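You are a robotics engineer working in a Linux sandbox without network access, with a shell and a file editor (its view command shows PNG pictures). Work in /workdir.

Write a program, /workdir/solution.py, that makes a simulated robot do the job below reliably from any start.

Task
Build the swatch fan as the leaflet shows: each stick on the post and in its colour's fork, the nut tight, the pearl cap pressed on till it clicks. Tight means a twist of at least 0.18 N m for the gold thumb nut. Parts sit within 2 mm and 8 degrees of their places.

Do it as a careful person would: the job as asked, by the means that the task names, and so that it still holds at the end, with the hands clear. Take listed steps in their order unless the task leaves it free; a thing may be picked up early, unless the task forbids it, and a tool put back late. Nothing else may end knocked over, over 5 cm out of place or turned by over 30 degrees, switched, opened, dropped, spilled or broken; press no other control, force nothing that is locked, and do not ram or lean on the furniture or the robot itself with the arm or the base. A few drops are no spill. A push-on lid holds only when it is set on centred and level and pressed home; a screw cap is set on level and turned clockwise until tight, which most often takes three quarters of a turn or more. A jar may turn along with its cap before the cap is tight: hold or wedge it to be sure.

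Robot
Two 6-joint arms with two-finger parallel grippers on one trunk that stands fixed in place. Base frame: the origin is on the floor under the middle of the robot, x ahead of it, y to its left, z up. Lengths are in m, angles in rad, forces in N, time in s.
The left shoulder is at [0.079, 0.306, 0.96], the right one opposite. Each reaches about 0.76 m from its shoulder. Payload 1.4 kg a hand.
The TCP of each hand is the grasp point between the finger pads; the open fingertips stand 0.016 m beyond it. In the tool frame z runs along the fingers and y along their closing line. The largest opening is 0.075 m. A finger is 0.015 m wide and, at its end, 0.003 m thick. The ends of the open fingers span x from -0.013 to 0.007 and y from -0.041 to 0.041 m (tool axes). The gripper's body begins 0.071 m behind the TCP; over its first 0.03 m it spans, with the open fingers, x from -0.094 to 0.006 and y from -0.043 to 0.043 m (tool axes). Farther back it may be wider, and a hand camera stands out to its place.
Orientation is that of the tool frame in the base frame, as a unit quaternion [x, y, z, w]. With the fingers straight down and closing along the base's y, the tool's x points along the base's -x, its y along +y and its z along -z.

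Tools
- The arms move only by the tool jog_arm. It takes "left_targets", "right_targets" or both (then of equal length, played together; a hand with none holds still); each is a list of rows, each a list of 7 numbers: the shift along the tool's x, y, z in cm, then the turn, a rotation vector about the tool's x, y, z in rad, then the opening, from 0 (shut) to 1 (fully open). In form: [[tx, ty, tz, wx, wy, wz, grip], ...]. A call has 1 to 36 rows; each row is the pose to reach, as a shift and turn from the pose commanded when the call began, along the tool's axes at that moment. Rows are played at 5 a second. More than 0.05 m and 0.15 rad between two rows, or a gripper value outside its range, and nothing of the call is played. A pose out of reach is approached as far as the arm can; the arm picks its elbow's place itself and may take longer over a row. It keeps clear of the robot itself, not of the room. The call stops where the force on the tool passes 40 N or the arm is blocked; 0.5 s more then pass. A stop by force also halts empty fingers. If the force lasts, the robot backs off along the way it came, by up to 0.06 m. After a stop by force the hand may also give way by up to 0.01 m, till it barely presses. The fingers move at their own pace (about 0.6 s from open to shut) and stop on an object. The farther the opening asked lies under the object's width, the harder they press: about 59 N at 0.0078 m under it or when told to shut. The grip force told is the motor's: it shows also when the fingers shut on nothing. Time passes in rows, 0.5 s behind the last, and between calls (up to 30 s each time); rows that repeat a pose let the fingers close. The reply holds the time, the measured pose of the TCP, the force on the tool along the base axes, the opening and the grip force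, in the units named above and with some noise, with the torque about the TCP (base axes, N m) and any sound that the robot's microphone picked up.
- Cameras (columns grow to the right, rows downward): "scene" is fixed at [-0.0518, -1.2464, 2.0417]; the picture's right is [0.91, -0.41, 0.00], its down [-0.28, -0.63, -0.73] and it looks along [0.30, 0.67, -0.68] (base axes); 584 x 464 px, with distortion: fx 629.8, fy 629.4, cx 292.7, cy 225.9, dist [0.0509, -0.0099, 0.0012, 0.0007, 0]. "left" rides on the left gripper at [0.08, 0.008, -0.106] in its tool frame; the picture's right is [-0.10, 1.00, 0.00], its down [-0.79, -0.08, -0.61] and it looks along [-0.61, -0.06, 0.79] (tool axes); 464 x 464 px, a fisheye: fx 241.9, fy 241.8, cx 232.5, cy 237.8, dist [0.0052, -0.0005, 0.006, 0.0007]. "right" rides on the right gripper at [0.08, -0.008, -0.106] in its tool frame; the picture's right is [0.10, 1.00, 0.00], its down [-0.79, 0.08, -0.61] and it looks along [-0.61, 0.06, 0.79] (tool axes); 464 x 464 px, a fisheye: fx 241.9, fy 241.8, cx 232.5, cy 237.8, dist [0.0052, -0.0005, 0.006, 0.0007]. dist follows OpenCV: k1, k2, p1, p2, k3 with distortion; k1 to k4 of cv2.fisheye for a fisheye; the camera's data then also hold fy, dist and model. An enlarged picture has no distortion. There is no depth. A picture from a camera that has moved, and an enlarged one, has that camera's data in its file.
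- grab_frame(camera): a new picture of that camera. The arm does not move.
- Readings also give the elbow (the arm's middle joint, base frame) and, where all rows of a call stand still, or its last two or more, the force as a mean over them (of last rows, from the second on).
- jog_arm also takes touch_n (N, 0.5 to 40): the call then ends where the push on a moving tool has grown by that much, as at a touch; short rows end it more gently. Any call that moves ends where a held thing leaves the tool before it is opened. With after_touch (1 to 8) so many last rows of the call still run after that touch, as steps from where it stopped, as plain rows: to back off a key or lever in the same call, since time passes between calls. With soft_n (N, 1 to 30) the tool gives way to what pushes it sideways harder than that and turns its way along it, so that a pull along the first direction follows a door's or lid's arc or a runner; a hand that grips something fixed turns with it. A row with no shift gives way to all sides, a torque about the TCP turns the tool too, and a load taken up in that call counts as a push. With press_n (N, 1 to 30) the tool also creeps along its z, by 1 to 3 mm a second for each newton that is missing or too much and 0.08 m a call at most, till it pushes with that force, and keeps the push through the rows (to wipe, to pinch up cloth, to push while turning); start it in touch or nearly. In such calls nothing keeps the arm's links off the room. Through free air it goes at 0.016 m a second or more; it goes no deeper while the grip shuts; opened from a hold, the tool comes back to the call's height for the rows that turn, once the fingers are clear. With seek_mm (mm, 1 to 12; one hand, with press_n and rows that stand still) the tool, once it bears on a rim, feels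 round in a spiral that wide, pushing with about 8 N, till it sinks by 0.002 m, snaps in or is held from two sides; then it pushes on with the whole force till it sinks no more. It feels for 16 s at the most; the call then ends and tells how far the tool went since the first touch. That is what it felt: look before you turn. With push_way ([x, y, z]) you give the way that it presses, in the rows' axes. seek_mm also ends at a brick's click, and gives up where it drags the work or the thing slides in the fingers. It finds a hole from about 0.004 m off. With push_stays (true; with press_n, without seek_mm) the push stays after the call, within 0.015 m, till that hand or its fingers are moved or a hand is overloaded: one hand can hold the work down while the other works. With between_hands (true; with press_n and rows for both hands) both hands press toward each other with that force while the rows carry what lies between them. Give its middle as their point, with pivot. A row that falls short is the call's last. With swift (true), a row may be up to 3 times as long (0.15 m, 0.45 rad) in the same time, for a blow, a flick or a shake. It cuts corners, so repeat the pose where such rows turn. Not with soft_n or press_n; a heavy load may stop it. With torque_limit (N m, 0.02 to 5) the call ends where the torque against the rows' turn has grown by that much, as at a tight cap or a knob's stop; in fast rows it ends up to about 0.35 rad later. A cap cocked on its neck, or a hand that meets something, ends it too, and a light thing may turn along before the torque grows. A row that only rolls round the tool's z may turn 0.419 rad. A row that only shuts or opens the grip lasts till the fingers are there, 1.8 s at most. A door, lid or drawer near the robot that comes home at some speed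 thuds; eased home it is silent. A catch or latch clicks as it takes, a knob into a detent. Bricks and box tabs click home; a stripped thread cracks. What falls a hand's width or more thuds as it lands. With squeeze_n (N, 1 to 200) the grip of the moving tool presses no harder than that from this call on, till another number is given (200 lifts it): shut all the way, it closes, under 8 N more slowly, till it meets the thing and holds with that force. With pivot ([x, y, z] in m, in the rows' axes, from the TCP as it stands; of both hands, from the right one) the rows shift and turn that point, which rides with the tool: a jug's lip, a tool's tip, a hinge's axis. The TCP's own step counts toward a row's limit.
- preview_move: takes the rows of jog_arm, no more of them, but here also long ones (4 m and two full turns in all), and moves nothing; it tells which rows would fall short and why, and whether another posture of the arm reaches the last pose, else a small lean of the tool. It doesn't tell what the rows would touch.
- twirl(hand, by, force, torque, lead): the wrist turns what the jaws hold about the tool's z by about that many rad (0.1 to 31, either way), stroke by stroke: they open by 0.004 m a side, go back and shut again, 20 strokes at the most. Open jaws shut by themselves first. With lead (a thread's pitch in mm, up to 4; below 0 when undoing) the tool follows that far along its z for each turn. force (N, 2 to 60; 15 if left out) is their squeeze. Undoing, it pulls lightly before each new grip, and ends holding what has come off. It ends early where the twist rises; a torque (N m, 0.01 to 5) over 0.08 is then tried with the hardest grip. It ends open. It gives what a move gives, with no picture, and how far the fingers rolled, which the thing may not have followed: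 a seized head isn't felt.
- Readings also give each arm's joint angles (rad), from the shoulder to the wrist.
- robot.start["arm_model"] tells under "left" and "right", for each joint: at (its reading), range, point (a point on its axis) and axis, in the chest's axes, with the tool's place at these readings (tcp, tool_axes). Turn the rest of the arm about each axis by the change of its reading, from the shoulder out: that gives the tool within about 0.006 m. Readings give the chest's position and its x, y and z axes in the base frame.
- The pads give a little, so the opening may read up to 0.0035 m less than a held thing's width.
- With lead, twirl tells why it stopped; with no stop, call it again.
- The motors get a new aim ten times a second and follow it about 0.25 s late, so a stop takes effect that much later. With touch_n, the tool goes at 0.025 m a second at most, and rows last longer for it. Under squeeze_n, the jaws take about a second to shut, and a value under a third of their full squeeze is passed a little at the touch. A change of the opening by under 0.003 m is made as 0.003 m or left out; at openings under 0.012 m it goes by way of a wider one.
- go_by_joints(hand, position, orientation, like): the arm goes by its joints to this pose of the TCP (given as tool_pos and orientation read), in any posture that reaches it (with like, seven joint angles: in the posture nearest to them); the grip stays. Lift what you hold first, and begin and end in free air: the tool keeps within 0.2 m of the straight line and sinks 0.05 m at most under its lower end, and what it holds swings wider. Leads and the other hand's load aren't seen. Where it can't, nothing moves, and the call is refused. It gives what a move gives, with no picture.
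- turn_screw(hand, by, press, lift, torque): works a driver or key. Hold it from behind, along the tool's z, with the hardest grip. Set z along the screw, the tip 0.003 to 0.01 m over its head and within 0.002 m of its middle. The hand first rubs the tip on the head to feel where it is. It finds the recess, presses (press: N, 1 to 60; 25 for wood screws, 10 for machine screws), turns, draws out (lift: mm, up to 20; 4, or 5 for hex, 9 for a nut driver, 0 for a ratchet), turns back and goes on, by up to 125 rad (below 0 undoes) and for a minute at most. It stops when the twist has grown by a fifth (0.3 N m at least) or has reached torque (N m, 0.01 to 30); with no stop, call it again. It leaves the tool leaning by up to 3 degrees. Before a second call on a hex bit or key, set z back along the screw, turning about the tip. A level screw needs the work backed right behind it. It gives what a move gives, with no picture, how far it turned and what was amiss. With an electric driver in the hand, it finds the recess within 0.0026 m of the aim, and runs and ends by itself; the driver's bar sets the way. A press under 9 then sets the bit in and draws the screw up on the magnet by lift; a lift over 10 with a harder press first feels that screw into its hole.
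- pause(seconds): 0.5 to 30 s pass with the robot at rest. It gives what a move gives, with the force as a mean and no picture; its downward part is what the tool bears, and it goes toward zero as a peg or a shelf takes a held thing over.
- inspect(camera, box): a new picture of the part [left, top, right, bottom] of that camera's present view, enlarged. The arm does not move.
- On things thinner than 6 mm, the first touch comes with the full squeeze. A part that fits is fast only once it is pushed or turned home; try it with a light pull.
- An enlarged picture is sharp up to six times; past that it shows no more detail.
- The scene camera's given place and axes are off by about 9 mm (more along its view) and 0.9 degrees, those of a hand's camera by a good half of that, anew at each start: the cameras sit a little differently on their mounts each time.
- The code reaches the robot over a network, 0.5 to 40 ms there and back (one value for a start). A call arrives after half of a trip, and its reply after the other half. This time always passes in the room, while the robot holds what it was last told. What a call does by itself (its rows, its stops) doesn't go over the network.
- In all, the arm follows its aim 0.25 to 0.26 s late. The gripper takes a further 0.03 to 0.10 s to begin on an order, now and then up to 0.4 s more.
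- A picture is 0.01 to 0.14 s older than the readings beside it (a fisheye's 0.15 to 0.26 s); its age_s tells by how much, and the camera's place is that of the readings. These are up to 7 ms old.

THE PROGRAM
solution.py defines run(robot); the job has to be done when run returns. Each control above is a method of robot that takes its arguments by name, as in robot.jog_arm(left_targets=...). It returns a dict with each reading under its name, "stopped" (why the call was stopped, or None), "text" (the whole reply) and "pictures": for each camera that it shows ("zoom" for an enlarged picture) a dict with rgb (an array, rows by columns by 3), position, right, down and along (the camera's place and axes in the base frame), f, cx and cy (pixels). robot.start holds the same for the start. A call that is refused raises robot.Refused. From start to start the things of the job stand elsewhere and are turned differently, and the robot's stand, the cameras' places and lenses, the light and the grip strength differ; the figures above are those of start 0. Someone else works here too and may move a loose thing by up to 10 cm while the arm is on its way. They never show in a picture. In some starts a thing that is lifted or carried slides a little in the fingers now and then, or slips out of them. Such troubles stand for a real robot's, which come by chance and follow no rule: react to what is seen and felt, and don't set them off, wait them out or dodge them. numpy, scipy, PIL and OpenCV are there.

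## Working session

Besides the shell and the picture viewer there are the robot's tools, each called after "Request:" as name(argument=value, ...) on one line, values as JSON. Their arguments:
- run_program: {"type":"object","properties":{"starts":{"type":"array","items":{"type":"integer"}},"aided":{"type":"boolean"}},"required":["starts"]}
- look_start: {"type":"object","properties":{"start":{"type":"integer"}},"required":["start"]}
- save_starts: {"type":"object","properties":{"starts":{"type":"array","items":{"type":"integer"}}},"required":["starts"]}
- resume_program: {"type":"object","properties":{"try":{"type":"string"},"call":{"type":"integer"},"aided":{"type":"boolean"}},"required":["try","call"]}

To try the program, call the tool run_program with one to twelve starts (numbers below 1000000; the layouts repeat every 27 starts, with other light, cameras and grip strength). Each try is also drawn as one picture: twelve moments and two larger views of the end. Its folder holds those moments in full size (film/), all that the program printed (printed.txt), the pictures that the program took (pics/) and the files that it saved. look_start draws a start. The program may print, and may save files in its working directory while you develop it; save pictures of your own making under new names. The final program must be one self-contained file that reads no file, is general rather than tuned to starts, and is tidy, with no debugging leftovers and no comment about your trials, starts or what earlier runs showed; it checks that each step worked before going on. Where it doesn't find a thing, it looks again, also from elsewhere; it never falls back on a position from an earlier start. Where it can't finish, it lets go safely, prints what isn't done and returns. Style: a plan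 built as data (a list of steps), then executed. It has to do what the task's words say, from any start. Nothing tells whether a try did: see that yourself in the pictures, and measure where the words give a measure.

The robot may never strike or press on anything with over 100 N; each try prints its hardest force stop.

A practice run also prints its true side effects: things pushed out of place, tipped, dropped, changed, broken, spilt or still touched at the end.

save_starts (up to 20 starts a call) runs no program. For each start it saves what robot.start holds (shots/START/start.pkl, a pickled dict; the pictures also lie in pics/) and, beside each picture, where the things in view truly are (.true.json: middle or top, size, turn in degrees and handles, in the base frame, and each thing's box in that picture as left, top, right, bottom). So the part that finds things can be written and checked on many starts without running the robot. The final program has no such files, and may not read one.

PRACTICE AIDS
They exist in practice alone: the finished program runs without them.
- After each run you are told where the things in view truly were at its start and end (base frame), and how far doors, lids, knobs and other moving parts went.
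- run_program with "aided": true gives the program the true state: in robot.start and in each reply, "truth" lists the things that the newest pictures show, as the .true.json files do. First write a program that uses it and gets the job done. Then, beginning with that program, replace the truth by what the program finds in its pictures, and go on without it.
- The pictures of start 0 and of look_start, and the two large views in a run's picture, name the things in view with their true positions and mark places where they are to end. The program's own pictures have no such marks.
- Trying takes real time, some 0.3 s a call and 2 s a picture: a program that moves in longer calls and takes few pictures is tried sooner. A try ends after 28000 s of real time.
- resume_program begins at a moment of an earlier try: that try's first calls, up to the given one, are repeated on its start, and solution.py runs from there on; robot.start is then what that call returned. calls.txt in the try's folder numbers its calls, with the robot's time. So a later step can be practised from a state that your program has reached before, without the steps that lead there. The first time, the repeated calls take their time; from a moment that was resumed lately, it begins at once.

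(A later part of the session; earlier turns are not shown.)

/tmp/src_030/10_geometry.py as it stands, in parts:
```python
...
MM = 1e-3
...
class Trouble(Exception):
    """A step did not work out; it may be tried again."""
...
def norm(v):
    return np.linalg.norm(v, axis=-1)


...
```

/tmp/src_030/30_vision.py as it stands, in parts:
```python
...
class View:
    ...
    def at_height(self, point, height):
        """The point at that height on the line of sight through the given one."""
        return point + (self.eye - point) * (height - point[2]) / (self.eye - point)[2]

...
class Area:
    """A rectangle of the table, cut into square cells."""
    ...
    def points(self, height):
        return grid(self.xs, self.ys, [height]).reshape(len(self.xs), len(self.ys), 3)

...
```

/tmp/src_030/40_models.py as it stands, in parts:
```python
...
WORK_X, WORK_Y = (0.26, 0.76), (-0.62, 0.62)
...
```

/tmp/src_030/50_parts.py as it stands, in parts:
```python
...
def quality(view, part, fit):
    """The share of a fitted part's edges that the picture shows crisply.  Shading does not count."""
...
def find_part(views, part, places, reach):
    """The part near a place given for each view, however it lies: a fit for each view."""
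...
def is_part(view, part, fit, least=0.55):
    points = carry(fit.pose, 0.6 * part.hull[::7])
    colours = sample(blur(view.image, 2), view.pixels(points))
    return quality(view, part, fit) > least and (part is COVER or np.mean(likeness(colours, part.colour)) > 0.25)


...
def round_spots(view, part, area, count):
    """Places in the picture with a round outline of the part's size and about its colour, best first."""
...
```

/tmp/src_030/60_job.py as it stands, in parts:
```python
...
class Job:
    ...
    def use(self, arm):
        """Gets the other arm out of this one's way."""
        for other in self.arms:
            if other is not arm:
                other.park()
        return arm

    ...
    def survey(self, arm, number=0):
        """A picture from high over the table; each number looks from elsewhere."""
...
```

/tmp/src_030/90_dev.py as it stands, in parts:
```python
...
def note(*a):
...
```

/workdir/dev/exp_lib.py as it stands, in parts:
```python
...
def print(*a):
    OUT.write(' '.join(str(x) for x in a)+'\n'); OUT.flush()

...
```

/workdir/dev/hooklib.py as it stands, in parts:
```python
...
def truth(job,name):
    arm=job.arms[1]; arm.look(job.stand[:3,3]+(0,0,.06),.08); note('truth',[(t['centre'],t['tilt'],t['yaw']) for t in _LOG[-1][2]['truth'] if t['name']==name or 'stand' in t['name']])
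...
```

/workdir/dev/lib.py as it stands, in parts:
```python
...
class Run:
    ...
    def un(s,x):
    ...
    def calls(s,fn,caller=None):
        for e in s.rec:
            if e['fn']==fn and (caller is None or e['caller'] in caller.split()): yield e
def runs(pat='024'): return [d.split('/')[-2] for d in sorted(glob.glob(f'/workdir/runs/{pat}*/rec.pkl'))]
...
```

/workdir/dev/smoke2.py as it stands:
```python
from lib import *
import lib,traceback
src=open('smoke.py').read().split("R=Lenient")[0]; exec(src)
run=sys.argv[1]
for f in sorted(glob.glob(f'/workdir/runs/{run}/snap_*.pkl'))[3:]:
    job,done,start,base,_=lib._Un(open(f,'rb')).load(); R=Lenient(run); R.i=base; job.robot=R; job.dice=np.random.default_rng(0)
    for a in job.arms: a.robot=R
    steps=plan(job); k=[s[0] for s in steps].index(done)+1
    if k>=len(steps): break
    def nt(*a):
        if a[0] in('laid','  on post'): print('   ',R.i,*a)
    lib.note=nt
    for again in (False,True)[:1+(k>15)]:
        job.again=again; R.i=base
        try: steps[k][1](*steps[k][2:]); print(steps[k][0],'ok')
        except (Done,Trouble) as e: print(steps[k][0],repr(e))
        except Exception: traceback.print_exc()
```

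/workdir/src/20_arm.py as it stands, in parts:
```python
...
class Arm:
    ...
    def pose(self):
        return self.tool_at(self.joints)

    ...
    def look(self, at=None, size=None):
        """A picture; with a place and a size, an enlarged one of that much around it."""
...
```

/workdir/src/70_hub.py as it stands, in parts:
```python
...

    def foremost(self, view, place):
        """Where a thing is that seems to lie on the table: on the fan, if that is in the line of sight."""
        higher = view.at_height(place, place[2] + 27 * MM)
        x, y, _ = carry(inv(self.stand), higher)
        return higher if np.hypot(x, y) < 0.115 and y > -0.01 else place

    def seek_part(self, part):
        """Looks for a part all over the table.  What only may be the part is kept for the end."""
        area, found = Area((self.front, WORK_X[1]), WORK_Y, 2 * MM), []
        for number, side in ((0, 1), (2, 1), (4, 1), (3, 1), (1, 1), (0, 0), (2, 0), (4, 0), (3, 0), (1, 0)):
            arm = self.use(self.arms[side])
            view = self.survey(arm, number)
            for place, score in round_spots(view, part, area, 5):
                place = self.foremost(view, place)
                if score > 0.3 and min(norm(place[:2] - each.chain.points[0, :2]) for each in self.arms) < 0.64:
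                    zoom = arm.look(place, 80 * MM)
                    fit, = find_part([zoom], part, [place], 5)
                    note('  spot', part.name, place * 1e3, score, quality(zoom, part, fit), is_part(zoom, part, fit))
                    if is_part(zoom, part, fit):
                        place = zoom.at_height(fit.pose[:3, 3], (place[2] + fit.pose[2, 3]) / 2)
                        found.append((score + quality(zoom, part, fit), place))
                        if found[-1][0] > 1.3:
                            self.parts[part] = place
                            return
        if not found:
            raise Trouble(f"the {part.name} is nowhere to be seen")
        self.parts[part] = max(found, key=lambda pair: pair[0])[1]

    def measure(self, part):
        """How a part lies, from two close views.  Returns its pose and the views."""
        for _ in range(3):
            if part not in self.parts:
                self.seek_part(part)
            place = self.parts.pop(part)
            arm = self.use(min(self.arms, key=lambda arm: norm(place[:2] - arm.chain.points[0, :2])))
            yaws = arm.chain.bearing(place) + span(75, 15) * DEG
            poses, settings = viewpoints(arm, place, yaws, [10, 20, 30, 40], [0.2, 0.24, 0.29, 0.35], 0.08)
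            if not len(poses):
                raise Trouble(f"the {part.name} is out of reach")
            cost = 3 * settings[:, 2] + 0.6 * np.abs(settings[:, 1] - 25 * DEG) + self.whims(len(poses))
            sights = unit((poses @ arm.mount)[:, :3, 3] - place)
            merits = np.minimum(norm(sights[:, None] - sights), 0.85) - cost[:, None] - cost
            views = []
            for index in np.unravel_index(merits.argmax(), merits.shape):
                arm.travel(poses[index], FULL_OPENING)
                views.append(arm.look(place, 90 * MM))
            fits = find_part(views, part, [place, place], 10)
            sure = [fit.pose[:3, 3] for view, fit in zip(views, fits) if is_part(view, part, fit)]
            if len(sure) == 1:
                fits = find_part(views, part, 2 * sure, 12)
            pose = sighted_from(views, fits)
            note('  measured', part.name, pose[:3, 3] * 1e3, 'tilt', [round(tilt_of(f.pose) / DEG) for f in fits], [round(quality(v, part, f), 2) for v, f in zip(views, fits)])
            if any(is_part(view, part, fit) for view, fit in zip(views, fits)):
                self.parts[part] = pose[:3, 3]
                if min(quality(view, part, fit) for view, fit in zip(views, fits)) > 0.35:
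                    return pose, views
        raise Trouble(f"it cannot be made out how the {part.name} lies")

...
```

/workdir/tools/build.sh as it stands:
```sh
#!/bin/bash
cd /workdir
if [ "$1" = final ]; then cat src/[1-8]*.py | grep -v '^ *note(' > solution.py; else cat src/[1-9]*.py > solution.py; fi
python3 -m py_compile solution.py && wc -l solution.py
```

```bash
cd /workdir/dev; export OMP_NUM_THREADS=1 OPENBLAS_NUM_THREADS=1; cat > f2.py <<'E'
from lib import *
for name in ['030_start138']+runs('029')+runs('024'):
    R=Run(name)
    for e in R.calls('find_part','seek_part'):
        views,part,places,reach=R.un(e['args']); fit,=R.un(e['res']); v=views[0]
        t=[x for k,x in v.truth.items() if part.name in k]
        q=quality(v,part,fit)
        if t and q>.5 and norm(np.array(t[0]['centre'])[:2]-places[0][:2])<.05: print(v.tag,part.name,round(q,2),'prior',round(places[0][2]*1e3),'fit',round(fit.pose[2,3]*1e3),'true',t[0]['centre'][2])
E
python3 f2.py
```

```text
138:148 hub cover 0.93 prior 750 fit 741 true 0.744
138:186 hub cover 0.8 prior 750 fit 770 true 0.776
138:192 hub cover 0.53 prior 750 fit 754 true 0.776
138:203 hub cover 0.86 prior 750 fit 770 true 0.776
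138:210 hub cover 0.52 prior 750 fit 753 true 0.776
138:221 hub cover 0.87 prior 750 fit 771 true 0.776
138:227 hub cover 0.59 prior 750 fit 754 true 0.776
138:233 hub cover 0.97 prior 750 fit 752 true 0.776
138:252 hub cover 0.87 prior 750 fit 772 true 0.776
138:271 hub cover 0.56 prior 750 fit 760 true 0.776
138:275 hub cover 0.51 prior 750 fit 753 true 0.776
138:286 hub cover 0.88 prior 750 fit 771 true 0.776
138:295 hub cover 0.52 prior 750 fit 753 true 0.776
138:305 hub cover 0.79 prior 750 fit 770 true 0.776
111:134 hub cover 0.86 prior 750 fit 741 true 0.744
111:159 thumb nut 0.93 prior 752 fit 751 true 0.754
111:184 pearl cap 0.65 prior 755 fit 750 true 0.748
111:264 pearl cap 0.94 prior 755 fit 750 true 0.749
118:178 hub cover 0.87 prior 750 fit 748 true 0.752
118:202 thumb nut 0.83 prior 752 fit 747 true 0.75
118:236 pearl cap 0.96 prior 755 fit 748 true 0.748
118:336 pearl cap 0.78 prior 755 fit 753 true 0.749
28:136 hub cover 0.96 prior 750 fit 742 true 0.744
28:163 thumb nut 0.91 prior 752 fit 752 true 0.754
28:186 pearl cap 1.0 prior 755 fit 756 true 0.757
32:142 hub cover 0.85 prior 750 fit 749 true 0.749
32:158 hub cover 0.86 prior 750 fit 749 true 0.749
32:193 thumb nut 0.82 prior 752 fit 753 true 0.751
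32:219 pearl cap 1.0 prior 755 fit 759 true 0.757
38:149 hub cover 0.95 prior 750 fit 750 true 0.751
38:171 thumb nut 0.81 prior 752 fit 753 true 0.754
38:202 pearl cap 1.0 prior 755 fit 757 true 0.757
38:224 pearl cap 0.81 prior 755 fit 758 true 0.749
39:187 hub cover 0.68 prior 750 fit 751 true 0.752
39:207 hub cover 0.84 prior 750 fit 753 true 0.752
39:214 hub cover 0.81 prior 750 fit 752 true 0.752
39:230 hub cover 0.74 prior 750 fit 751 true 0.752
39:242 hub cover 0.8 prior 750 fit 755 true 0.752
41:125 hub cover 0.77 prior 750 fit 749 true 0.752
41:142 thumb nut 0.87 prior 752 fit 754 true 0.754
41:165 pearl cap 0.73 prior 755 fit 752 true 0.748
41:193 pearl cap 0.88 prior 755 fit 756 true 0.749
41:203 pearl cap 0.85 prior 755 fit 756 true 0.749
41:213 pearl cap 0.88 prior 755 fit 754 true 0.749
41:220 pearl cap 0.93 prior 755 fit 751 true 0.749
47:149 hub cover 0.97 prior 750 fit 751 true 0.752
47:167 thumb nut 0.93 prior 752 fit 753 true 0.754
47:177 thumb nut 0.94 prior 752 fit 753 true 0.754
47:202 pearl cap 0.92 prior 755 fit 749 true 0.748
48:137 hub cover 0.99 prior 750 fit 752 true 0.752
48:155 thumb nut 0.85 prior 752 fit 751 true 0.751
48:181 pearl cap 0.98 prior 755 fit 758 true 0.757
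```

```bash
cd /workdir; python3 - <<'E'
from tools.ed import sub
sub('70_hub.py',[
(('    def foremost(self','    def measure(self'),'''    def seek_part(self, part):
        """Looks for a part all over the table and on the fan.  What only may be the part is kept for the end."""
        area, found = Area((self.front, WORK_X[1]), WORK_Y, 2 * MM), []
        for number, side in ((0, 1), (2, 1), (4, 1), (3, 1), (1, 1), (0, 0), (2, 0), (4, 0), (3, 0), (1, 0)):
            arm = self.use(self.arms[side])
            for place, score in round_spots(self.survey(arm, number), part, area, 5):
                if score > 0.3 and min(norm(place[:2] - each.chain.points[0, :2]) for each in self.arms) < 0.64:
                    zoom = arm.look(place, 80 * MM)
                    lifts = (0, 27 * MM) if norm(place[:2] - self.stand[:2, 3]) < 0.15 else (0,)
                    fits = [find_part([zoom], part, [zoom.at_height(place, place[2] + lift)], 5)[0] for lift in lifts]
                    fit = max(fits, key=partial(quality, zoom, part))
                    note('  spot', part.name, place * 1e3, score, quality(zoom, part, fit), is_part(zoom, part, fit), fit.pose[:3, 3] * 1e3)
                    if is_part(zoom, part, fit):
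                        found.append((score + quality(zoom, part, fit), fit.pose[:3, 3]))
                        if found[-1][0] > 1.3:
                            self.parts[part] = found[-1][1]
                            return
        if not found:
            raise Trouble(f"the {part.name} is nowhere to be seen")
        self.parts[part] = max(found, key=lambda pair: pair[0])[1]

''')])
E
sed -n 1,62p src/70_hub.py; tools/build.sh; cd dev; export OMP_NUM_THREADS=1 OPENBLAS_NUM_THREADS=1; timeout 500 python3 smoke2.py 030_start149 2>&1 | tail -20
```

```text
    # ------------------------------------------------------------ cover, nut and cap: finding and fetching

    def take_stock(self):
        """Notes what lies on the table now that the sticks are gone."""
        views = [self.survey(self.use(self.arms[side]), number) for side, number in ((0, 0), (1, 1), (1, 3), (1, 0))]
        self.seek_stand((2, 0.5), views[1:])
        self.obstacles = clutter(views, self.stand, self.front, self.laid)

    def seek_part(self, part):
        """Looks for a part all over the table and on the fan.  What only may be the part is kept for the end."""
        area, found = Area((self.front, WORK_X[1]), WORK_Y, 2 * MM), []
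        for number, side in ((0, 1), (2, 1), (4, 1), (3, 1), (1, 1), (0, 0), (2, 0), (4, 0), (3, 0), (1, 0)):
            arm = self.use(self.arms[side])
            for place, score in round_spots(self.survey(arm, number), part, area, 5):
                if score > 0.3 and min(norm(place[:2] - each.chain.points[0, :2]) for each in self.arms) < 0.64:
                    zoom = arm.look(place, 80 * MM)
                    lifts = (0, 27 * MM) if norm(place[:2] - self.stand[:2, 3]) < 0.15 else (0,)
                    fits = [find_part([zoom], part, [zoom.at_height(place, place[2] + lift)], 5)[0] for lift in lifts]
                    fit = max(fits, key=partial(quality, zoom, part))
                    note('  spot', part.name, place * 1e3, score, quality(zoom, part, fit), is_part(zoom, part, fit), fit.pose[:3, 3] * 1e3)
                    if is_part(zoom, part, fit):
                        found.append((score + quality(zoom, part, fit), fit.pose[:3, 3]))
                        if found[-1][0] > 1.3:
                            self.parts[part] = found[-1][1]
                            return
        if not found:
            raise Trouble(f"the {part.name} is nowhere to be seen")
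        self.parts[part] = max(found, key=lambda pair: pair[0])[1]

    def measure(self, part):
        """How a part lies, from two close views.  Returns its pose and the views."""
        for _ in range(3):
            if part not in self.parts:
                self.seek_part(part)
            place = self.parts.pop(part)
            arm = self.use(min(self.arms, key=lambda arm: norm(place[:2] - arm.chain.points[0, :2])))
            yaws = arm.chain.bearing(place) + span(75, 15) * DEG
            poses, settings = viewpoints(arm, place, yaws, [10, 20, 30, 40], [0.2, 0.24, 0.29, 0.35], 0.08)
            if not len(poses):
                raise Trouble(f"the {part.name} is out of reach")
            cost = 3 * settings[:, 2] + 0.6 * np.abs(settings[:, 1] - 25 * DEG) + self.whims(len(poses))
            sights = unit((poses @ arm.mount)[:, :3, 3] - place)
            merits = np.minimum(norm(sights[:, None] - sights), 0.85) - cost[:, None] - cost
            views = []
            for index in np.unravel_index(merits.argmax(), merits.shape):
                arm.travel(poses[index], FULL_OPENING)
                views.append(arm.look(place, 90 * MM))
            fits = find_part(views, part, [place, place], 10)
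            sure = [fit.pose[:3, 3] for view, fit in zip(views, fits) if is_part(view, part, fit)]
            if len(sure) == 1:
                fits = find_part(views, part, 2 * sure, 12)
            pose = sighted_from(views, fits)
            note('  measured', part.name, pose[:3, 3] * 1e3, 'tilt', [round(tilt_of(f.pose) / DEG) for f in fits], [round(quality(v, part, f), 2) for v, f in zip(views, fits)])
            if any(is_part(view, part, fit) for view, fit in zip(views, fits)):
                self.parts[part] = pose[:3, 3]
                if min(quality(view, part, fit) for view, fit in zip(views, fits)) > 0.35:
                    return pose, views
        raise Trouble(f"it cannot be made out how the {part.name} lies")

    def headroom(self, poses):
        """How far the gripper's body and the camera stay above what is on the table."""
2278 solution.py
lay the white stick ok
    390 laid 9 0.84 62 0.87 True 1.0167028897190769 0.4350870138917831 [1.018 0.724] az 55 30 t 673.0
lay the black stick ok
look over the table ok
put on the hub cover Done('end')
    402   on post hub cover 0.0 height 44.00000000000004 [ 0.  0. 44.] 0.0
put on the hub cover Done('end')
    480   on post thumb nut 0.860577003641777 height 56.72395806314096 [-0.1    0.206 56.638] 0.26331197860798616
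put on the thumb nut ok
    443   on post thumb nut 0.0 height 52.0 [ 0.  0. 52.] 0.0
put on the thumb nut Done('end')
    483   on post thumb nut 0.8514401503260343 height 56.5016242111533 [-0.142  0.091 56.559] 0.29552272306360766
    551   on post thumb nut 0.7110405282347854 height 52.017347626987906 [-0.409 -0.219 52.632] 0.041871120309206845
tighten the thumb nut ok
    483   on post thumb nut 0.8514413571785171 height 56.50881097445976 [-0.144  0.096 56.564] 0.2963663053204825
    551   on post thumb nut 0.711040498814408 height 52.01818921953078 [-0.409 -0.217 52.631] 0.041739716034724206
tighten the thumb nut ok
press on the pearl cap Done('end')
    554   on post pearl cap 0.0 height 67.00000000000006 [ 0.  0. 67.] 0.0
press on the pearl cap Done('end')
```

Request:
run_program(starts=[163,165,166,168,171,177,179,180,184,185,186,188], aided=true)

```text
start 163: the program ran to its end; ended at 1139 s after 630 calls; force stops 0; side effects: none; picture: runs/031_start163/film.png
truly, at the start (base frame, m): swatch fan stand middle [0.538, -0.029, 0.778], turned -98.0 degrees; red swatch stick middle [0.534, 0.17, 0.762], turned -88.0 degrees; orange swatch stick middle [0.571, -0.312, 0.762], turned -111.0 degrees; yellow swatch stick middle [0.531, 0.25, 0.762], turned -88.0 degrees; green swatch stick middle [0.585, -0.275, 0.762], turned -111.0 degrees; teal swatch stick middle [0.536, 0.13, 0.762], turned -88.0 degrees; blue swatch stick middle [0.543, -0.387, 0.762], turned -111.0 degrees; purple swatch stick middle [0.529, 0.29, 0.762], turned -88.0 degrees; pink swatch stick middle [0.557, -0.349, 0.762], turned -111.0 degrees; white swatch stick middle [0.599, -0.237, 0.762], turned -111.0 degrees; black swatch stick middle [0.533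, 0.21, 0.762], turned -88.0 degrees; hub cover middle [0.62, -0.193, 0.744], turned 75.0 degrees; gold thumb nut middle [0.48, -0.264, 0.754], turned 14.0 degrees; pearl cap middle [0.438, -0.352, 0.757], turned 173.0 degrees; nut and stick board middle [0.555, -0.306, 0.75], turned -111.0 degrees; stick board middle [0.541, 0.21, 0.75], turned -88.0 degrees
truly, at the end (base frame, m): swatch fan stand middle [0.403, -0.005, 0.778], turned -69.0 degrees; red swatch stick middle [0.374, 0.044, 0.764], turned 31.0 degrees; orange swatch stick middle [0.394, 0.052, 0.766], turned 9.0 degrees; yellow swatch stick middle [0.417, 0.051, 0.768], turned -14.0 degrees; green swatch stick middle [0.436, 0.042, 0.77], turned -35.0 degrees; teal swatch stick middle [0.451, 0.026, 0.772], turned -58.0 degrees; blue swatch stick middle [0.459, 0.006, 0.774], turned -79.0 degrees; purple swatch stick middle [0.459, -0.017, 0.776], turned -102.0 degrees; pink swatch stick middle [0.451, -0.036, 0.778], turned -123.0 degrees; white swatch stick middle [0.435, -0.052, 0.78], turned -145.0 degrees; black swatch stick middle [0.416, -0.061, 0.782], turned -167.0 degrees; hub cover middle [0.404, -0.005, 0.788], turned 151.0 degrees; gold thumb nut middle [0.403, -0.005, 0.798], turned 113.0 degrees; pearl cap middle [0.403, -0.005, 0.816], turned -33.0 degrees; nut and stick board middle [0.554, -0.306, 0.75], turned -110.0 degrees; black powder jar middle [0.596, -0.54, 0.761], turned -90.0 degrees
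truly, parts that move: door lever turns from 0 (shut) to 40 (open) degrees: -0 at the start, -0 to -0 on the way, -0 at the end

start 165: the program ran to its end; ended at 1437 s after 771 calls; force stops 0; side effects: none; picture: runs/031_start165/film.png
truly, at the start (base frame, m): swatch fan stand middle [0.523, 0.097, 0.778], turned 108.0 degrees; red swatch stick middle [0.557, 0.313, 0.762], turned -96.0 degrees; orange swatch stick middle [0.578, -0.228, 0.762], turned -108.0 degrees; yellow swatch stick middle [0.566, 0.393, 0.762], turned -96.0 degrees; green swatch stick middle [0.59, -0.19, 0.762], turned -108.0 degrees; teal swatch stick middle [0.553, 0.274, 0.762], turned -96.0 degrees; blue swatch stick middle [0.553, -0.304, 0.762], turned -108.0 degrees; purple swatch stick middle [0.57, 0.433, 0.762], turned -96.0 degrees; pink swatch stick middle [0.566, -0.266, 0.762], turned -108.0 degrees; white swatch stick middle [0.602, -0.152, 0.762], turned -108.0 degrees; black swatch stick middle [0.562, 0.353, 0.762], turned -96.0 degrees; hub cover middle [0.669, -0.293, 0.744], turned -121.0 degrees; gold thumb nut middle [0.461, -0.266, 0.754], turned 43.0 degrees; pearl cap middle [0.519, -0.094, 0.748], turned -18.0 degrees; stick board middle [0.569, 0.352, 0.75], turned -96.0 degrees; purple powder jar middle [0.646, -0.505, 0.761], turned -90.0 degrees
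truly, at the end (base frame, m): swatch fan stand middle [0.45, 0.029, 0.778], turned -6.0 degrees; red swatch stick middle [0.393, 0.026, 0.764], turned 93.0 degrees; orange swatch stick middle [0.396, 0.048, 0.766], turned 71.0 degrees; yellow swatch stick middle [0.407, 0.066, 0.768], turned 49.0 degrees; green swatch stick middle [0.424, 0.08, 0.77], turned 27.0 degrees; teal swatch stick middle [0.446, 0.086, 0.772], turned 5.0 degrees; blue swatch stick middle [0.468, 0.084, 0.774], turned -17.0 degrees; purple swatch stick middle [0.487, 0.074, 0.776], turned -39.0 degrees; pink swatch stick middle [0.5, 0.056, 0.778], turned -61.0 degrees; white swatch stick middle [0.507, 0.036, 0.78], turned -83.0 degrees; black swatch stick middle [0.506, 0.014, 0.782], turned -105.0 degrees; hub cover middle [0.45, 0.029, 0.788], turned 122.0 degrees; gold thumb nut middle [0.45, 0.029, 0.798], turned -35.0 degrees; pearl cap middle [0.45, 0.029, 0.816], turned 137.0 degrees; stick board middle [0.569, 0.352, 0.75], turned -96.0 degrees; nut and stick board middle [0.561, -0.224, 0.75], turned -107.0 degrees
truly, parts that move: door lever turns from 0 (shut) to 40 (open) degrees: -0 at the start, -0 to -0 on the way, -0 at the end

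start 166: the program ran to its end; ended at 1078 s after 584 calls; force stops 0; side effects: none; picture: runs/031_start166/film.png
truly, at the start (base frame, m): swatch fan stand middle [0.477, 0.146, 0.778], turned 73.0 degrees; red swatch stick middle [0.516, 0.37, 0.762], turned -85.0 degrees; orange swatch stick middle [0.577, -0.193, 0.762], turned -107.0 degrees; yellow swatch stick middle [0.509, 0.45, 0.762], turned -85.0 degrees; green swatch stick middle [0.589, -0.155, 0.762], turned -107.0 degrees; teal swatch stick middle [0.52, 0.33, 0.762], turned -85.0 degrees; blue swatch stick middle [0.553, -0.27, 0.762], turned -107.0 degrees; purple swatch stick middle [0.506, 0.49, 0.762], turned -85.0 degrees; pink swatch stick middle [0.565, -0.232, 0.762], turned -107.0 degrees; white swatch stick middle [0.601, -0.117, 0.762], turned -107.0 degrees; black swatch stick middle [0.513, 0.41, 0.762], turned -85.0 degrees; hub cover middle [0.565, -0.221, 0.752], turned 143.0 degrees; gold thumb nut middle [0.473, -0.148, 0.754], turned -88.0 degrees; pearl cap middle [0.407, -0.203, 0.749], turned -9.0 degrees; purple powder jar middle [0.596, -0.455, 0.761], turned -90.0 degrees; black powder jar middle [0.596, -0.39, 0.761], turned -90.0 degrees
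truly, at the end (base frame, m): swatch fan stand middle [0.401, 0.031, 0.778], turned -63.0 degrees; red swatch stick middle [0.367, 0.078, 0.764], turned 36.0 degrees; orange swatch stick middle [0.387, 0.087, 0.766], turned 15.0 degrees; yellow swatch stick middle [0.409, 0.088, 0.768], turned -7.0 degrees; green swatch stick middle [0.429, 0.081, 0.77], turned -30.0 degrees; teal swatch stick middle [0.446, 0.067, 0.772], turned -51.0 degrees; blue swatch stick middle [0.456, 0.048, 0.774], turned -73.0 degrees; purple swatch stick middle [0.458, 0.025, 0.776], turned -96.0 degrees; pink swatch stick middle [0.452, 0.005, 0.778], turned -118.0 degrees; white swatch stick middle [0.439, -0.012, 0.78], turned -139.0 degrees; black swatch stick middle [0.419, -0.023, 0.782], turned -161.0 degrees; hub cover middle [0.402, 0.031, 0.788], turned -75.0 degrees; gold thumb nut middle [0.401, 0.031, 0.798], turned -83.0 degrees; pearl cap middle [0.401, 0.031, 0.816], turned 113.0 degrees; stick board middle [0.521, 0.411, 0.75], turned -85.0 degrees; black powder jar middle [0.596, -0.39, 0.761], turned -90.0 degrees
truly, parts that move: door lever turns from 0 (shut) to 40 (open) degrees: -0 at the start, -0 to -0 on the way, -0 at the end

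start 168: the program ran to its end; ended at 1078 s after 602 calls; force stops 0; side effects: none; picture: runs/031_start168/film.png
truly, at the start (base frame, m): swatch fan stand middle [0.412, -0.019, 0.778], turned -104.0 degrees; red swatch stick middle [0.442, 0.196, 0.762], turned -91.0 degrees; orange swatch stick middle [0.469, -0.268, 0.762], turned -92.0 degrees; yellow swatch stick middle [0.443, 0.276, 0.762], turned -91.0 degrees; green swatch stick middle [0.47, -0.228, 0.762], turned -92.0 degrees; teal swatch stick middle [0.442, 0.156, 0.762], turned -91.0 degrees; blue swatch stick middle [0.466, -0.347, 0.762], turned -92.0 degrees; purple swatch stick middle [0.444, 0.316, 0.762], turned -91.0 degrees; pink swatch stick middle [0.467, -0.307, 0.762], turned -92.0 degrees; white swatch stick middle [0.471, -0.188, 0.762], turned -92.0 degrees; black swatch stick middle [0.443, 0.236, 0.762], turned -91.0 degrees; hub cover middle [0.376, -0.204, 0.752], turned -92.0 degrees; gold thumb nut middle [0.374, -0.264, 0.754], turned -92.0 degrees; pearl cap middle [0.372, -0.324, 0.757], turned -92.0 degrees; nut and stick board middle [0.452, -0.267, 0.75], turned -92.0 degrees; stick board middle [0.451, 0.236, 0.75], turned -91.0 degrees
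truly, at the end (base frame, m): swatch fan stand middle [0.385, -0.009, 0.778], turned -71.0 degrees; red swatch stick middle [0.359, 0.041, 0.764], turned 27.0 degrees; orange swatch stick middle [0.379, 0.047, 0.766], turned 6.0 degrees; yellow swatch stick middle [0.401, 0.045, 0.768], turned -17.0 degrees; green swatch stick middle [0.42, 0.035, 0.77], turned -39.0 degrees; teal swatch stick middle [0.434, 0.019, 0.772], turned -60.0 degrees; blue swatch stick middle [0.441, -0.001, 0.774], turned -82.0 degrees; purple swatch stick middle [0.44, -0.024, 0.776], turned -105.0 degrees; pink swatch stick middle [0.431, -0.044, 0.778], turned -127.0 degrees; white swatch stick middle [0.415, -0.058, 0.78], turned -148.0 degrees; black swatch stick middle [0.395, -0.066, 0.782], turned -170.0 degrees; hub cover middle [0.385, -0.009, 0.788], turned -56.0 degrees; gold thumb nut middle [0.385, -0.009, 0.798], turned 9.0 degrees; pearl cap middle [0.385, -0.009, 0.816], turned -47.0 degrees; nut and stick board middle [0.452, -0.267, 0.75], turned -92.0 degrees; stick board middle [0.451, 0.236, 0.75], turned -91.0 degrees

start 171: the program ran to its end; ended at 1097 s after 607 calls; force stops 0; side effects: none; picture: runs/031_start171/film.png
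truly, at the start (base frame, m): swatch fan stand middle [0.482, -0.008, 0.778], turned 68.0 degrees; red swatch stick middle [0.556, 0.224, 0.762], turned -81.0 degrees; orange swatch stick middle [0.552, -0.301, 0.762], turned -94.0 degrees; yellow swatch stick middle [0.544, 0.303, 0.762], turned -81.0 degrees; green swatch stick middle [0.555, -0.261, 0.762], turned -94.0 degrees; teal swatch stick middle [0.562, 0.184, 0.762], turned -81.0 degrees; blue swatch stick middle [0.546, -0.38, 0.762], turned -94.0 degrees; purple swatch stick middle [0.538, 0.342, 0.762], turned -81.0 degrees; pink swatch stick middle [0.549, -0.34, 0.762], turned -94.0 degrees; white swatch stick middle [0.558, -0.221, 0.762], turned -94.0 degrees; black swatch stick middle [0.55, 0.263, 0.762], turned -81.0 degrees; hub cover middle [0.528, -0.388, 0.752], turned 75.0 degrees; gold thumb nut middle [0.436, -0.311, 0.754], turned -131.0 degrees; pearl cap middle [0.429, -0.381, 0.757], turned 83.0 degrees; door lever middle [0.089, 0.622, 1.021], turned to -0.0 degrees (shut 0.0, open 40.0); stick board middle [0.558, 0.264, 0.75], turned -81.0 degrees
truly, at the end (base frame, m): swatch fan stand middle [0.397, -0.005, 0.778], turned -69.0 degrees; red swatch stick middle [0.369, 0.044, 0.764], turned 30.0 degrees; orange swatch stick middle [0.389, 0.051, 0.766], turned 8.0 degrees; yellow swatch stick middle [0.411, 0.05, 0.768], turned -14.0 degrees; green swatch stick middle [0.431, 0.041, 0.77], turned -36.0 degrees; teal swatch stick middle [0.445, 0.025, 0.772], turned -58.0 degrees; blue swatch stick middle [0.453, 0.004, 0.774], turned -81.0 degrees; purple swatch stick middle [0.453, -0.018, 0.776], turned -102.0 degrees; pink swatch stick middle [0.444, -0.038, 0.778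], turned -125.0 degrees; white swatch stick middle [0.429, -0.053, 0.78], turned -146.0 degrees; black swatch stick middle [0.409, -0.062, 0.782], turned -168.0 degrees; hub cover middle [0.398, -0.006, 0.788], turned 51.0 degrees; gold thumb nut middle [0.397, -0.005, 0.798], turned -137.0 degrees; pearl cap middle [0.397, -0.005, 0.816], turned -165.0 degrees; door lever middle [0.089, 0.622, 1.021], turned to -0.0 degrees (shut 0.0, open 40.0); nut and stick board middle [0.533, -0.298, 0.75], turned -95.0 degrees
truly, parts that move: door lever turns from 0 (shut) to 40 (open) degrees: -0 at the start, -0 to -0 on the way, -0 at the end

start 177: the program ran to its end; ended at 1049 s after 579 calls; force stops 0; side effects: none; picture: runs/031_start177/film.png
truly, at the start (base frame, m): swatch fan stand middle [0.479, 0.114, 0.778], turned -100.0 degrees; red swatch stick middle [0.51, 0.321, 0.762], turned -92.0 degrees; orange swatch stick middle [0.508, -0.251, 0.762], turned -118.0 degrees; yellow swatch stick middle [0.513, 0.401, 0.762], turned -92.0 degrees; green swatch stick middle [0.527, -0.216, 0.762], turned -118.0 degrees; teal swatch stick middle [0.509, 0.281, 0.762], turned -92.0 degrees; blue swatch stick middle [0.471, -0.322, 0.762], turned -118.0 degrees; purple swatch stick middle [0.514, 0.441, 0.762], turned -92.0 degrees; pink swatch stick middle [0.489, -0.286, 0.762], turned -118.0 degrees; white swatch stick middle [0.545, -0.18, 0.762], turned -118.0 degrees; black swatch stick middle [0.512, 0.361, 0.762], turned -92.0 degrees; hub cover middle [0.564, -0.182, 0.752], turned 122.0 degrees; gold thumb nut middle [0.433, -0.189, 0.754], turned 148.0 degrees; pearl cap middle [0.434, -0.089, 0.749], turned 8.0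 degrees; purple powder jar middle [0.596, -0.505, 0.761], turned -90.0 degrees; black powder jar middle [0.596, -0.44, 0.761], turned -90.0 degrees
truly, at the end (base frame, m): swatch fan stand middle [0.404, 0.049, 0.778], turned -18.0 degrees; red swatch stick middle [0.347, 0.058, 0.764], turned 81.0 degrees; orange swatch stick middle [0.355, 0.078, 0.766], turned 59.0 degrees; yellow swatch stick middle [0.369, 0.095, 0.768], turned 37.0 degrees; green swatch stick middle [0.389, 0.105, 0.77], turned 15.0 degrees; teal swatch stick middle [0.411, 0.106, 0.772], turned -7.0 degrees; blue swatch stick middle [0.432, 0.1, 0.774], turned -29.0 degrees; purple swatch stick middle [0.448, 0.086, 0.776], turned -51.0 degrees; pink swatch stick middle [0.459, 0.066, 0.778], turned -73.0 degrees; white swatch stick middle [0.461, 0.045, 0.78], turned -94.0 degrees; black swatch stick middle [0.455, 0.024, 0.782], turned -117.0 degrees; hub cover middle [0.403, 0.049, 0.788], turned -52.0 degrees; gold thumb nut middle [0.404, 0.049, 0.798], turned 133.0 degrees; pearl cap middle [0.404, 0.049, 0.816], turned -146.0 degrees; stick board middle [0.52, 0.361, 0.75], turned -92.0 degrees; nut and stick board middle [0.493, -0.243, 0.75], turned -118.0 degrees
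truly, parts that move: door lever turns from 0 (shut) to 40 (open) degrees: -0 at the start, -0 to -0 on the way, -0 at the end

start 179: the program ran to its end; ended at 1108 s after 601 calls; force stops 0; side effects: none; picture: runs/031_start179/film.png
truly, at the start (base frame, m): swatch fan stand middle [0.466, 0.033, 0.778], turned -91.0 degrees; red swatch stick middle [0.489, 0.264, 0.762], turned -100.0 degrees; orange swatch stick middle [0.564, -0.256, 0.762], turned -92.0 degrees; yellow swatch stick middle [0.503, 0.343, 0.762], turned -100.0 degrees; green swatch stick middle [0.566, -0.216, 0.762], turned -92.0 degrees; teal swatch stick middle [0.482, 0.225, 0.762], turned -100.0 degrees; blue swatch stick middle [0.561, -0.336, 0.762], turned -92.0 degrees; purple swatch stick middle [0.51, 0.382, 0.762], turned -100.0 degrees; pink swatch stick middle [0.562, -0.296, 0.762], turned -92.0 degrees; white swatch stick middle [0.568, -0.176, 0.762], turned -92.0 degrees; black swatch stick middle [0.496, 0.304, 0.762], turned -100.0 degrees; hub cover middle [0.408, -0.137, 0.744], turned -72.0 degrees; gold thumb nut middle [0.403, -0.352, 0.746], turned 78.0 degrees; pearl cap middle [0.467, -0.312, 0.757], turned -92.0 degrees; door lever middle [0.089, 0.672, 1.021], turned to -0.0 degrees (shut 0.0, open 40.0); nut and stick board middle [0.547, -0.255, 0.75], turned -92.0 degrees
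truly, at the end (base frame, m): swatch fan stand middle [0.397, 0.015, 0.778], turned -69.0 degrees; red swatch stick middle [0.368, 0.064, 0.764], turned 30.0 degrees; orange swatch stick middle [0.388, 0.071, 0.766], turned 8.0 degrees; yellow swatch stick middle [0.41, 0.07, 0.768], turned -14.0 degrees; green swatch stick middle [0.43, 0.061, 0.77], turned -36.0 degrees; teal swatch stick middle [0.445, 0.045, 0.772], turned -58.0 degrees; blue swatch stick middle [0.453, 0.024, 0.774], turned -80.0 degrees; purple swatch stick middle [0.453, 0.002, 0.776], turned -102.0 degrees; pink swatch stick middle [0.444, -0.018, 0.778], turned -124.0 degrees; white swatch stick middle [0.429, -0.032, 0.78], turned -146.0 degrees; black swatch stick middle [0.408, -0.041, 0.782], turned -169.0 degrees; hub cover middle [0.397, 0.014, 0.788], turned -115.0 degrees; gold thumb nut middle [0.397, 0.015, 0.798], turned -107.0 degrees; pearl cap middle [0.397, 0.015, 0.816], turned -134.0 degrees; door lever middle [0.089, 0.672, 1.021], turned to -0.0 degrees (shut 0.0, open 40.0); stick board middle [0.504, 0.302, 0.75], turned -100.0 degrees
truly, parts that move: door lever turns from 0 (shut) to 40 (open) degrees: -0 at the start, -0 to -0 on the way, -0 at the end

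start 180: the program ran to its end; ended at 1021 s after 568 calls; force stops 0; side effects: none; picture: runs/031_start180/film.png
truly, at the start (base frame, m): swatch fan stand middle [0.464, -0.059, 0.778], turned 85.0 degrees; red swatch stick middle [0.432, 0.162, 0.762], turned -117.0 degrees; orange swatch stick middle [0.519, -0.345, 0.762], turned -104.0 degrees; yellow swatch stick middle [0.468, 0.233, 0.762], turned -117.0 degrees; green swatch stick middle [0.529, -0.306, 0.762], turned -104.0 degrees; teal swatch stick middle [0.415, 0.126, 0.762], turned -117.0 degrees; blue swatch stick middle [0.5, -0.423, 0.762], turned -104.0 degrees; purple swatch stick middle [0.486, 0.269, 0.762], turned -117.0 degrees; pink swatch stick middle [0.509, -0.384, 0.762], turned -104.0 degrees; white swatch stick middle [0.538, -0.267, 0.762], turned -104.0 degrees; black swatch stick middle [0.45, 0.198, 0.762], turned -117.0 degrees; hub cover middle [0.358, -0.257, 0.744], turned -159.0 degrees; gold thumb nut middle [0.427, -0.322, 0.754], turned -104.0 degrees; pearl cap middle [0.404, -0.403, 0.757], turned -127.0 degrees; stick board middle [0.458, 0.194, 0.75], turned -117.0 degrees; black powder jar middle [0.546, -0.59, 0.761], turned -90.0 degrees
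truly, at the end (base frame, m): swatch fan stand middle [0.378, -0.028, 0.778], turned -73.0 degrees; red swatch stick middle [0.352, 0.023, 0.764], turned 26.0 degrees; orange swatch stick middle [0.373, 0.029, 0.766], turned 4.0 degrees; yellow swatch stick middle [0.395, 0.027, 0.768], turned -18.0 degrees; green swatch stick middle [0.414, 0.016, 0.77], turned -40.0 degrees; teal swatch stick middle [0.428, -0.001, 0.772], turned -62.0 degrees; blue swatch stick middle [0.435, -0.022, 0.774], turned -84.0 degrees; purple swatch stick middle [0.433, -0.044, 0.776], turned -106.0 degrees; pink swatch stick middle [0.423, -0.063, 0.778], turned -128.0 degrees; white swatch stick middle [0.407, -0.078, 0.78], turned -149.0 degrees; black swatch stick middle [0.386, -0.085, 0.782], turned -171.0 degrees; hub cover middle [0.378, -0.028, 0.788], turned 143.0 degrees; gold thumb nut middle [0.378, -0.028, 0.798], turned 13.0 degrees; pearl cap middle [0.378, -0.028, 0.816], turned 20.0 degrees; nut and stick board middle [0.502, -0.341, 0.75], turned -104.0 degrees; stick board middle [0.458, 0.194, 0.75], turned -117.0 degrees
truly, parts that move: door lever turns from 0 (shut) to 40 (open) degrees: -0 at the start, -0 to -0 on the way, -0 at the end

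start 184: the program ran to its end; ended at 1037 s after 558 calls; force stops 0; side effects: none; picture: runs/031_start184/film.png
truly, at the start (base frame, m): swatch fan stand middle [0.514, 0.111, 0.778], turned -80.0 degrees; red swatch stick middle [0.479, 0.312, 0.762], turned -95.0 degrees; orange swatch stick middle [0.514, -0.217, 0.762], turned -90.0 degrees; yellow swatch stick middle [0.485, 0.391, 0.762], turned -95.0 degrees; green swatch stick middle [0.514, -0.177, 0.762], turned -90.0 degrees; teal swatch stick middle [0.475, 0.272, 0.762], turned -95.0 degrees; blue swatch stick middle [0.515, -0.297, 0.762], turned -90.0 degrees; purple swatch stick middle [0.488, 0.431, 0.762], turned -95.0 degrees; pink swatch stick middle [0.514, -0.257, 0.762], turned -90.0 degrees; white swatch stick middle [0.513, -0.137, 0.762], turned -90.0 degrees; black swatch stick middle [0.482, 0.352, 0.762], turned -95.0 degrees; hub cover middle [0.539, -0.086, 0.744], turned -1.0 degrees; gold thumb nut middle [0.417, -0.251, 0.754], turned -115.0 degrees; pearl cap middle [0.449, -0.088, 0.749], turned 73.0 degrees; stick board middle [0.49, 0.351, 0.75], turned -95.0 degrees; purple powder jar middle [0.596, -0.505, 0.761], turned -90.0 degrees
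truly, at the end (base frame, m): swatch fan stand middle [0.403, 0.051, 0.778], turned -12.0 degrees; red swatch stick middle [0.346, 0.054, 0.764], turned 87.0 degrees; orange swatch stick middle [0.351, 0.075, 0.766], turned 65.0 degrees; yellow swatch stick middle [0.364, 0.093, 0.768], turned 43.0 degrees; green swatch stick middle [0.382, 0.105, 0.77], turned 21.0 degrees; teal swatch stick middle [0.404, 0.109, 0.772], turned -1.0 degrees; blue swatch stick middle [0.425, 0.104, 0.774], turned -23.0 degrees; purple swatch stick middle [0.443, 0.092, 0.776], turned -45.0 degrees; pink swatch stick middle [0.456, 0.073, 0.778], turned -67.0 degrees; white swatch stick middle [0.46, 0.052, 0.78], turned -89.0 degrees; black swatch stick middle [0.457, 0.031, 0.782], turned -111.0 degrees; hub cover middle [0.402, 0.051, 0.788], turned 47.0 degrees; gold thumb nut middle [0.403, 0.051, 0.798], turned -167.0 degrees; pearl cap middle [0.403, 0.051, 0.816], turned 96.0 degrees; stick board middle [0.49, 0.351, 0.75], turned -95.0 degrees; nut and stick board middle [0.497, -0.217, 0.75], turned -90.0 degrees
truly, parts that move: door lever turns from 0 (shut) to 40 (open) degrees: -0 at the start, -0 to -0 on the way, -0 at the end

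start 185: the program ran to its end; ended at 1133 s after 631 calls; force stops 0; side effects: none; picture: runs/031_start185/film.png
truly, at the start (base frame, m): swatch fan stand middle [0.467, -0.007, 0.778], turned 5.0 degrees; red swatch stick middle [0.455, 0.259, 0.762], turned -102.0 degrees; orange swatch stick middle [0.539, -0.262, 0.762], turned -98.0 degrees; yellow swatch stick middle [0.472, 0.337, 0.762], turned -102.0 degrees; green swatch stick middle [0.544, -0.222, 0.762], turned -98.0 degrees; teal swatch stick middle [0.447, 0.22, 0.762], turned -102.0 degrees; blue swatch stick middle [0.528, -0.341, 0.762], turned -98.0 degrees; purple swatch stick middle [0.48, 0.377, 0.762], turned -102.0 degrees; pink swatch stick middle [0.533, -0.302, 0.762], turned -98.0 degrees; white swatch stick middle [0.549, -0.183, 0.762], turned -98.0 degrees; black swatch stick middle [0.464, 0.298, 0.762], turned -102.0 degrees; hub cover middle [0.479, -0.163, 0.752], turned 158.0 degrees; gold thumb nut middle [0.444, -0.249, 0.754], turned -98.0 degrees; pearl cap middle [0.436, -0.309, 0.757], turned -98.0 degrees; stick board middle [0.471, 0.297, 0.75], turned -102.0 degrees; black powder jar middle [0.546, -0.49, 0.761], turned -90.0 degrees
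truly, at the end (base frame, m): swatch fan stand middle [0.394, 0.001, 0.778], turned -74.0 degrees; red swatch stick middle [0.37, 0.053, 0.764], turned 25.0 degrees; orange swatch stick middle [0.391, 0.058, 0.766], turned 3.0 degrees; yellow swatch stick middle [0.413, 0.055, 0.768], turned -19.0 degrees; green swatch stick middle [0.432, 0.044, 0.77], turned -41.0 degrees; teal swatch stick middle [0.445, 0.026, 0.772], turned -63.0 degrees; blue swatch stick middle [0.451, 0.005, 0.774], turned -85.0 degrees; purple swatch stick middle [0.449, -0.017, 0.776], turned -107.0 degrees; pink swatch stick middle [0.438, -0.036, 0.778], turned -130.0 degrees; white swatch stick middle [0.422, -0.05, 0.78], turned -151.0 degrees; black swatch stick middle [0.401, -0.056, 0.782], turned -173.0 degrees; hub cover middle [0.393, 0.0, 0.788], turned -167.0 degrees; gold thumb nut middle [0.394, 0.001, 0.798], turned -44.0 degrees; pearl cap middle [0.394, 0.001, 0.816], turned -139.0 degrees; stick board middle [0.471, 0.297, 0.75], turned -102.0 degrees; black powder jar middle [0.546, -0.49, 0.761], turned -90.0 degrees
truly, parts that move: door lever turns from 0 (shut) to 40 (open) degrees: -0 at the start, -0 to -0 on the way, -0 at the end
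TROUBLE the left arm was stopped: stopped in row 4 (left hand): the held thing left the tool; the commanded pose is now the measured one

start 186: the program ran to its end; ended at 1112 s after 606 calls; force stops 0; side effects: none; picture: runs/031_start186/film.png
truly, at the start (base frame, m): swatch fan stand middle [0.487, -0.056, 0.778], turned -29.0 degrees; red swatch stick middle [0.455, 0.174, 0.762], turned -79.0 degrees; orange swatch stick middle [0.532, -0.339, 0.762], turned -68.0 degrees; yellow swatch stick middle [0.44, 0.253, 0.762], turned -79.0 degrees; green swatch stick middle [0.517, -0.302, 0.762], turned -68.0 degrees; teal swatch stick middle [0.462, 0.135, 0.762], turned -79.0 degrees; blue swatch stick middle [0.562, -0.414, 0.762], turned -68.0 degrees; purple swatch stick middle [0.433, 0.292, 0.762], turned -79.0 degrees; pink swatch stick middle [0.547, -0.376, 0.762], turned -68.0 degrees; white swatch stick middle [0.503, -0.265, 0.762], turned -68.0 degrees; black swatch stick middle [0.447, 0.213, 0.762], turned -79.0 degrees; hub cover middle [0.422, -0.318, 0.752], turned -68.0 degrees; gold thumb nut middle [0.443, -0.398, 0.754], turned -41.0 degrees; pearl cap middle [0.466, -0.43, 0.757], turned -68.0 degrees; stick board middle [0.455, 0.215, 0.75], turned -79.0 degrees
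truly, at the end (base frame, m): swatch fan stand middle [0.407, -0.024, 0.778], turned -74.0 degrees; red swatch stick middle [0.383, 0.028, 0.764], turned 25.0 degrees; orange swatch stick middle [0.404, 0.033, 0.766], turned 3.0 degrees; yellow swatch stick middle [0.426, 0.03, 0.768], turned -19.0 degrees; green swatch stick middle [0.445, 0.019, 0.77], turned -42.0 degrees; teal swatch stick middle [0.458, 0.002, 0.772], turned -63.0 degrees; blue swatch stick middle [0.464, -0.02, 0.774], turned -85.0 degrees; purple swatch stick middle [0.462, -0.042, 0.776], turned -108.0 degrees; pink swatch stick middle [0.451, -0.061, 0.778], turned -129.0 degrees; white swatch stick middle [0.434, -0.075, 0.78], turned -152.0 degrees; black swatch stick middle [0.414, -0.081, 0.782], turned -173.0 degrees; hub cover middle [0.407, -0.024, 0.788], turned -59.0 degrees; gold thumb nut middle [0.407, -0.024, 0.798], turned 2.0 degrees; pearl cap middle [0.407, -0.024, 0.816], turned 90.0 degrees; door lever middle [0.089, 0.572, 1.021], turned to -0.0 degrees (shut 0.0, open 40.0); nut and stick board middle [0.516, -0.345, 0.75], turned -68.0 degrees
truly, parts that move: door lever turns from 0 (shut) to 40 (open) degrees: -0 at the start, -0 to -0 on the way, -0 at the end

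start 188: the program ran to its end; ended at 1045 s after 573 calls; force stops 0; side effects: none; picture: runs/031_start188/film.png
truly, at the start (base frame, m): swatch fan stand middle [0.493, 0.083, 0.778], turned -33.0 degrees; red swatch stick middle [0.499, 0.317, 0.762], turned -81.0 degrees; orange swatch stick middle [0.543, -0.203, 0.762], turned -89.0 degrees; yellow swatch stick middle [0.487, 0.396, 0.762], turned -81.0 degrees; green swatch stick middle [0.542, -0.163, 0.762], turned -89.0 degrees; teal swatch stick middle [0.505, 0.278, 0.762], turned -81.0 degrees; blue swatch stick middle [0.545, -0.283, 0.762], turned -89.0 degrees; purple swatch stick middle [0.481, 0.436, 0.762], turned -81.0 degrees; pink swatch stick middle [0.544, -0.243, 0.762], turned -89.0 degrees; white swatch stick middle [0.541, -0.123, 0.762], turned -89.0 degrees; black swatch stick middle [0.493, 0.357, 0.762], turned -81.0 degrees; hub cover middle [0.446, -0.117, 0.752], turned -26.0 degrees; gold thumb nut middle [0.433, -0.26, 0.754], turned 31.0 degrees; pearl cap middle [0.409, -0.303, 0.749], turned 45.0 degrees; stick board middle [0.501, 0.358, 0.75], turned -81.0 degrees; black powder jar middle [0.596, -0.44, 0.761], turned -90.0 degrees
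truly, at the end (base frame, m): swatch fan stand middle [0.401, 0.026, 0.778], turned -66.0 degrees; red swatch stick middle [0.37, 0.074, 0.764], turned 33.0 degrees; orange swatch stick middle [0.39, 0.082, 0.766], turned 11.0 degrees; yellow swatch stick middle [0.412, 0.082, 0.768], turned -11.0 degrees; green swatch stick middle [0.432, 0.074, 0.77], turned -33.0 degrees; teal swatch stick middle [0.448, 0.059, 0.772], turned -55.0 degrees; blue swatch stick middle [0.457, 0.039, 0.774], turned -77.0 degrees; purple swatch stick middle [0.458, 0.016, 0.776], turned -99.0 degrees; pink swatch stick middle [0.45, -0.004, 0.778], turned -122.0 degrees; white swatch stick middle [0.435, -0.02, 0.78], turned -143.0 degrees; black swatch stick middle [0.416, -0.029, 0.782], turned -165.0 degrees; hub cover middle [0.401, 0.026, 0.788], turned 27.0 degrees; gold thumb nut middle [0.401, 0.026, 0.798], turned -165.0 degrees; pearl cap middle [0.401, 0.026, 0.816], turned 61.0 degrees; stick board middle [0.501, 0.358, 0.75], turned -81.0 degrees; black powder jar middle [0.596, -0.44, 0.761], turned -90.0 degrees
```

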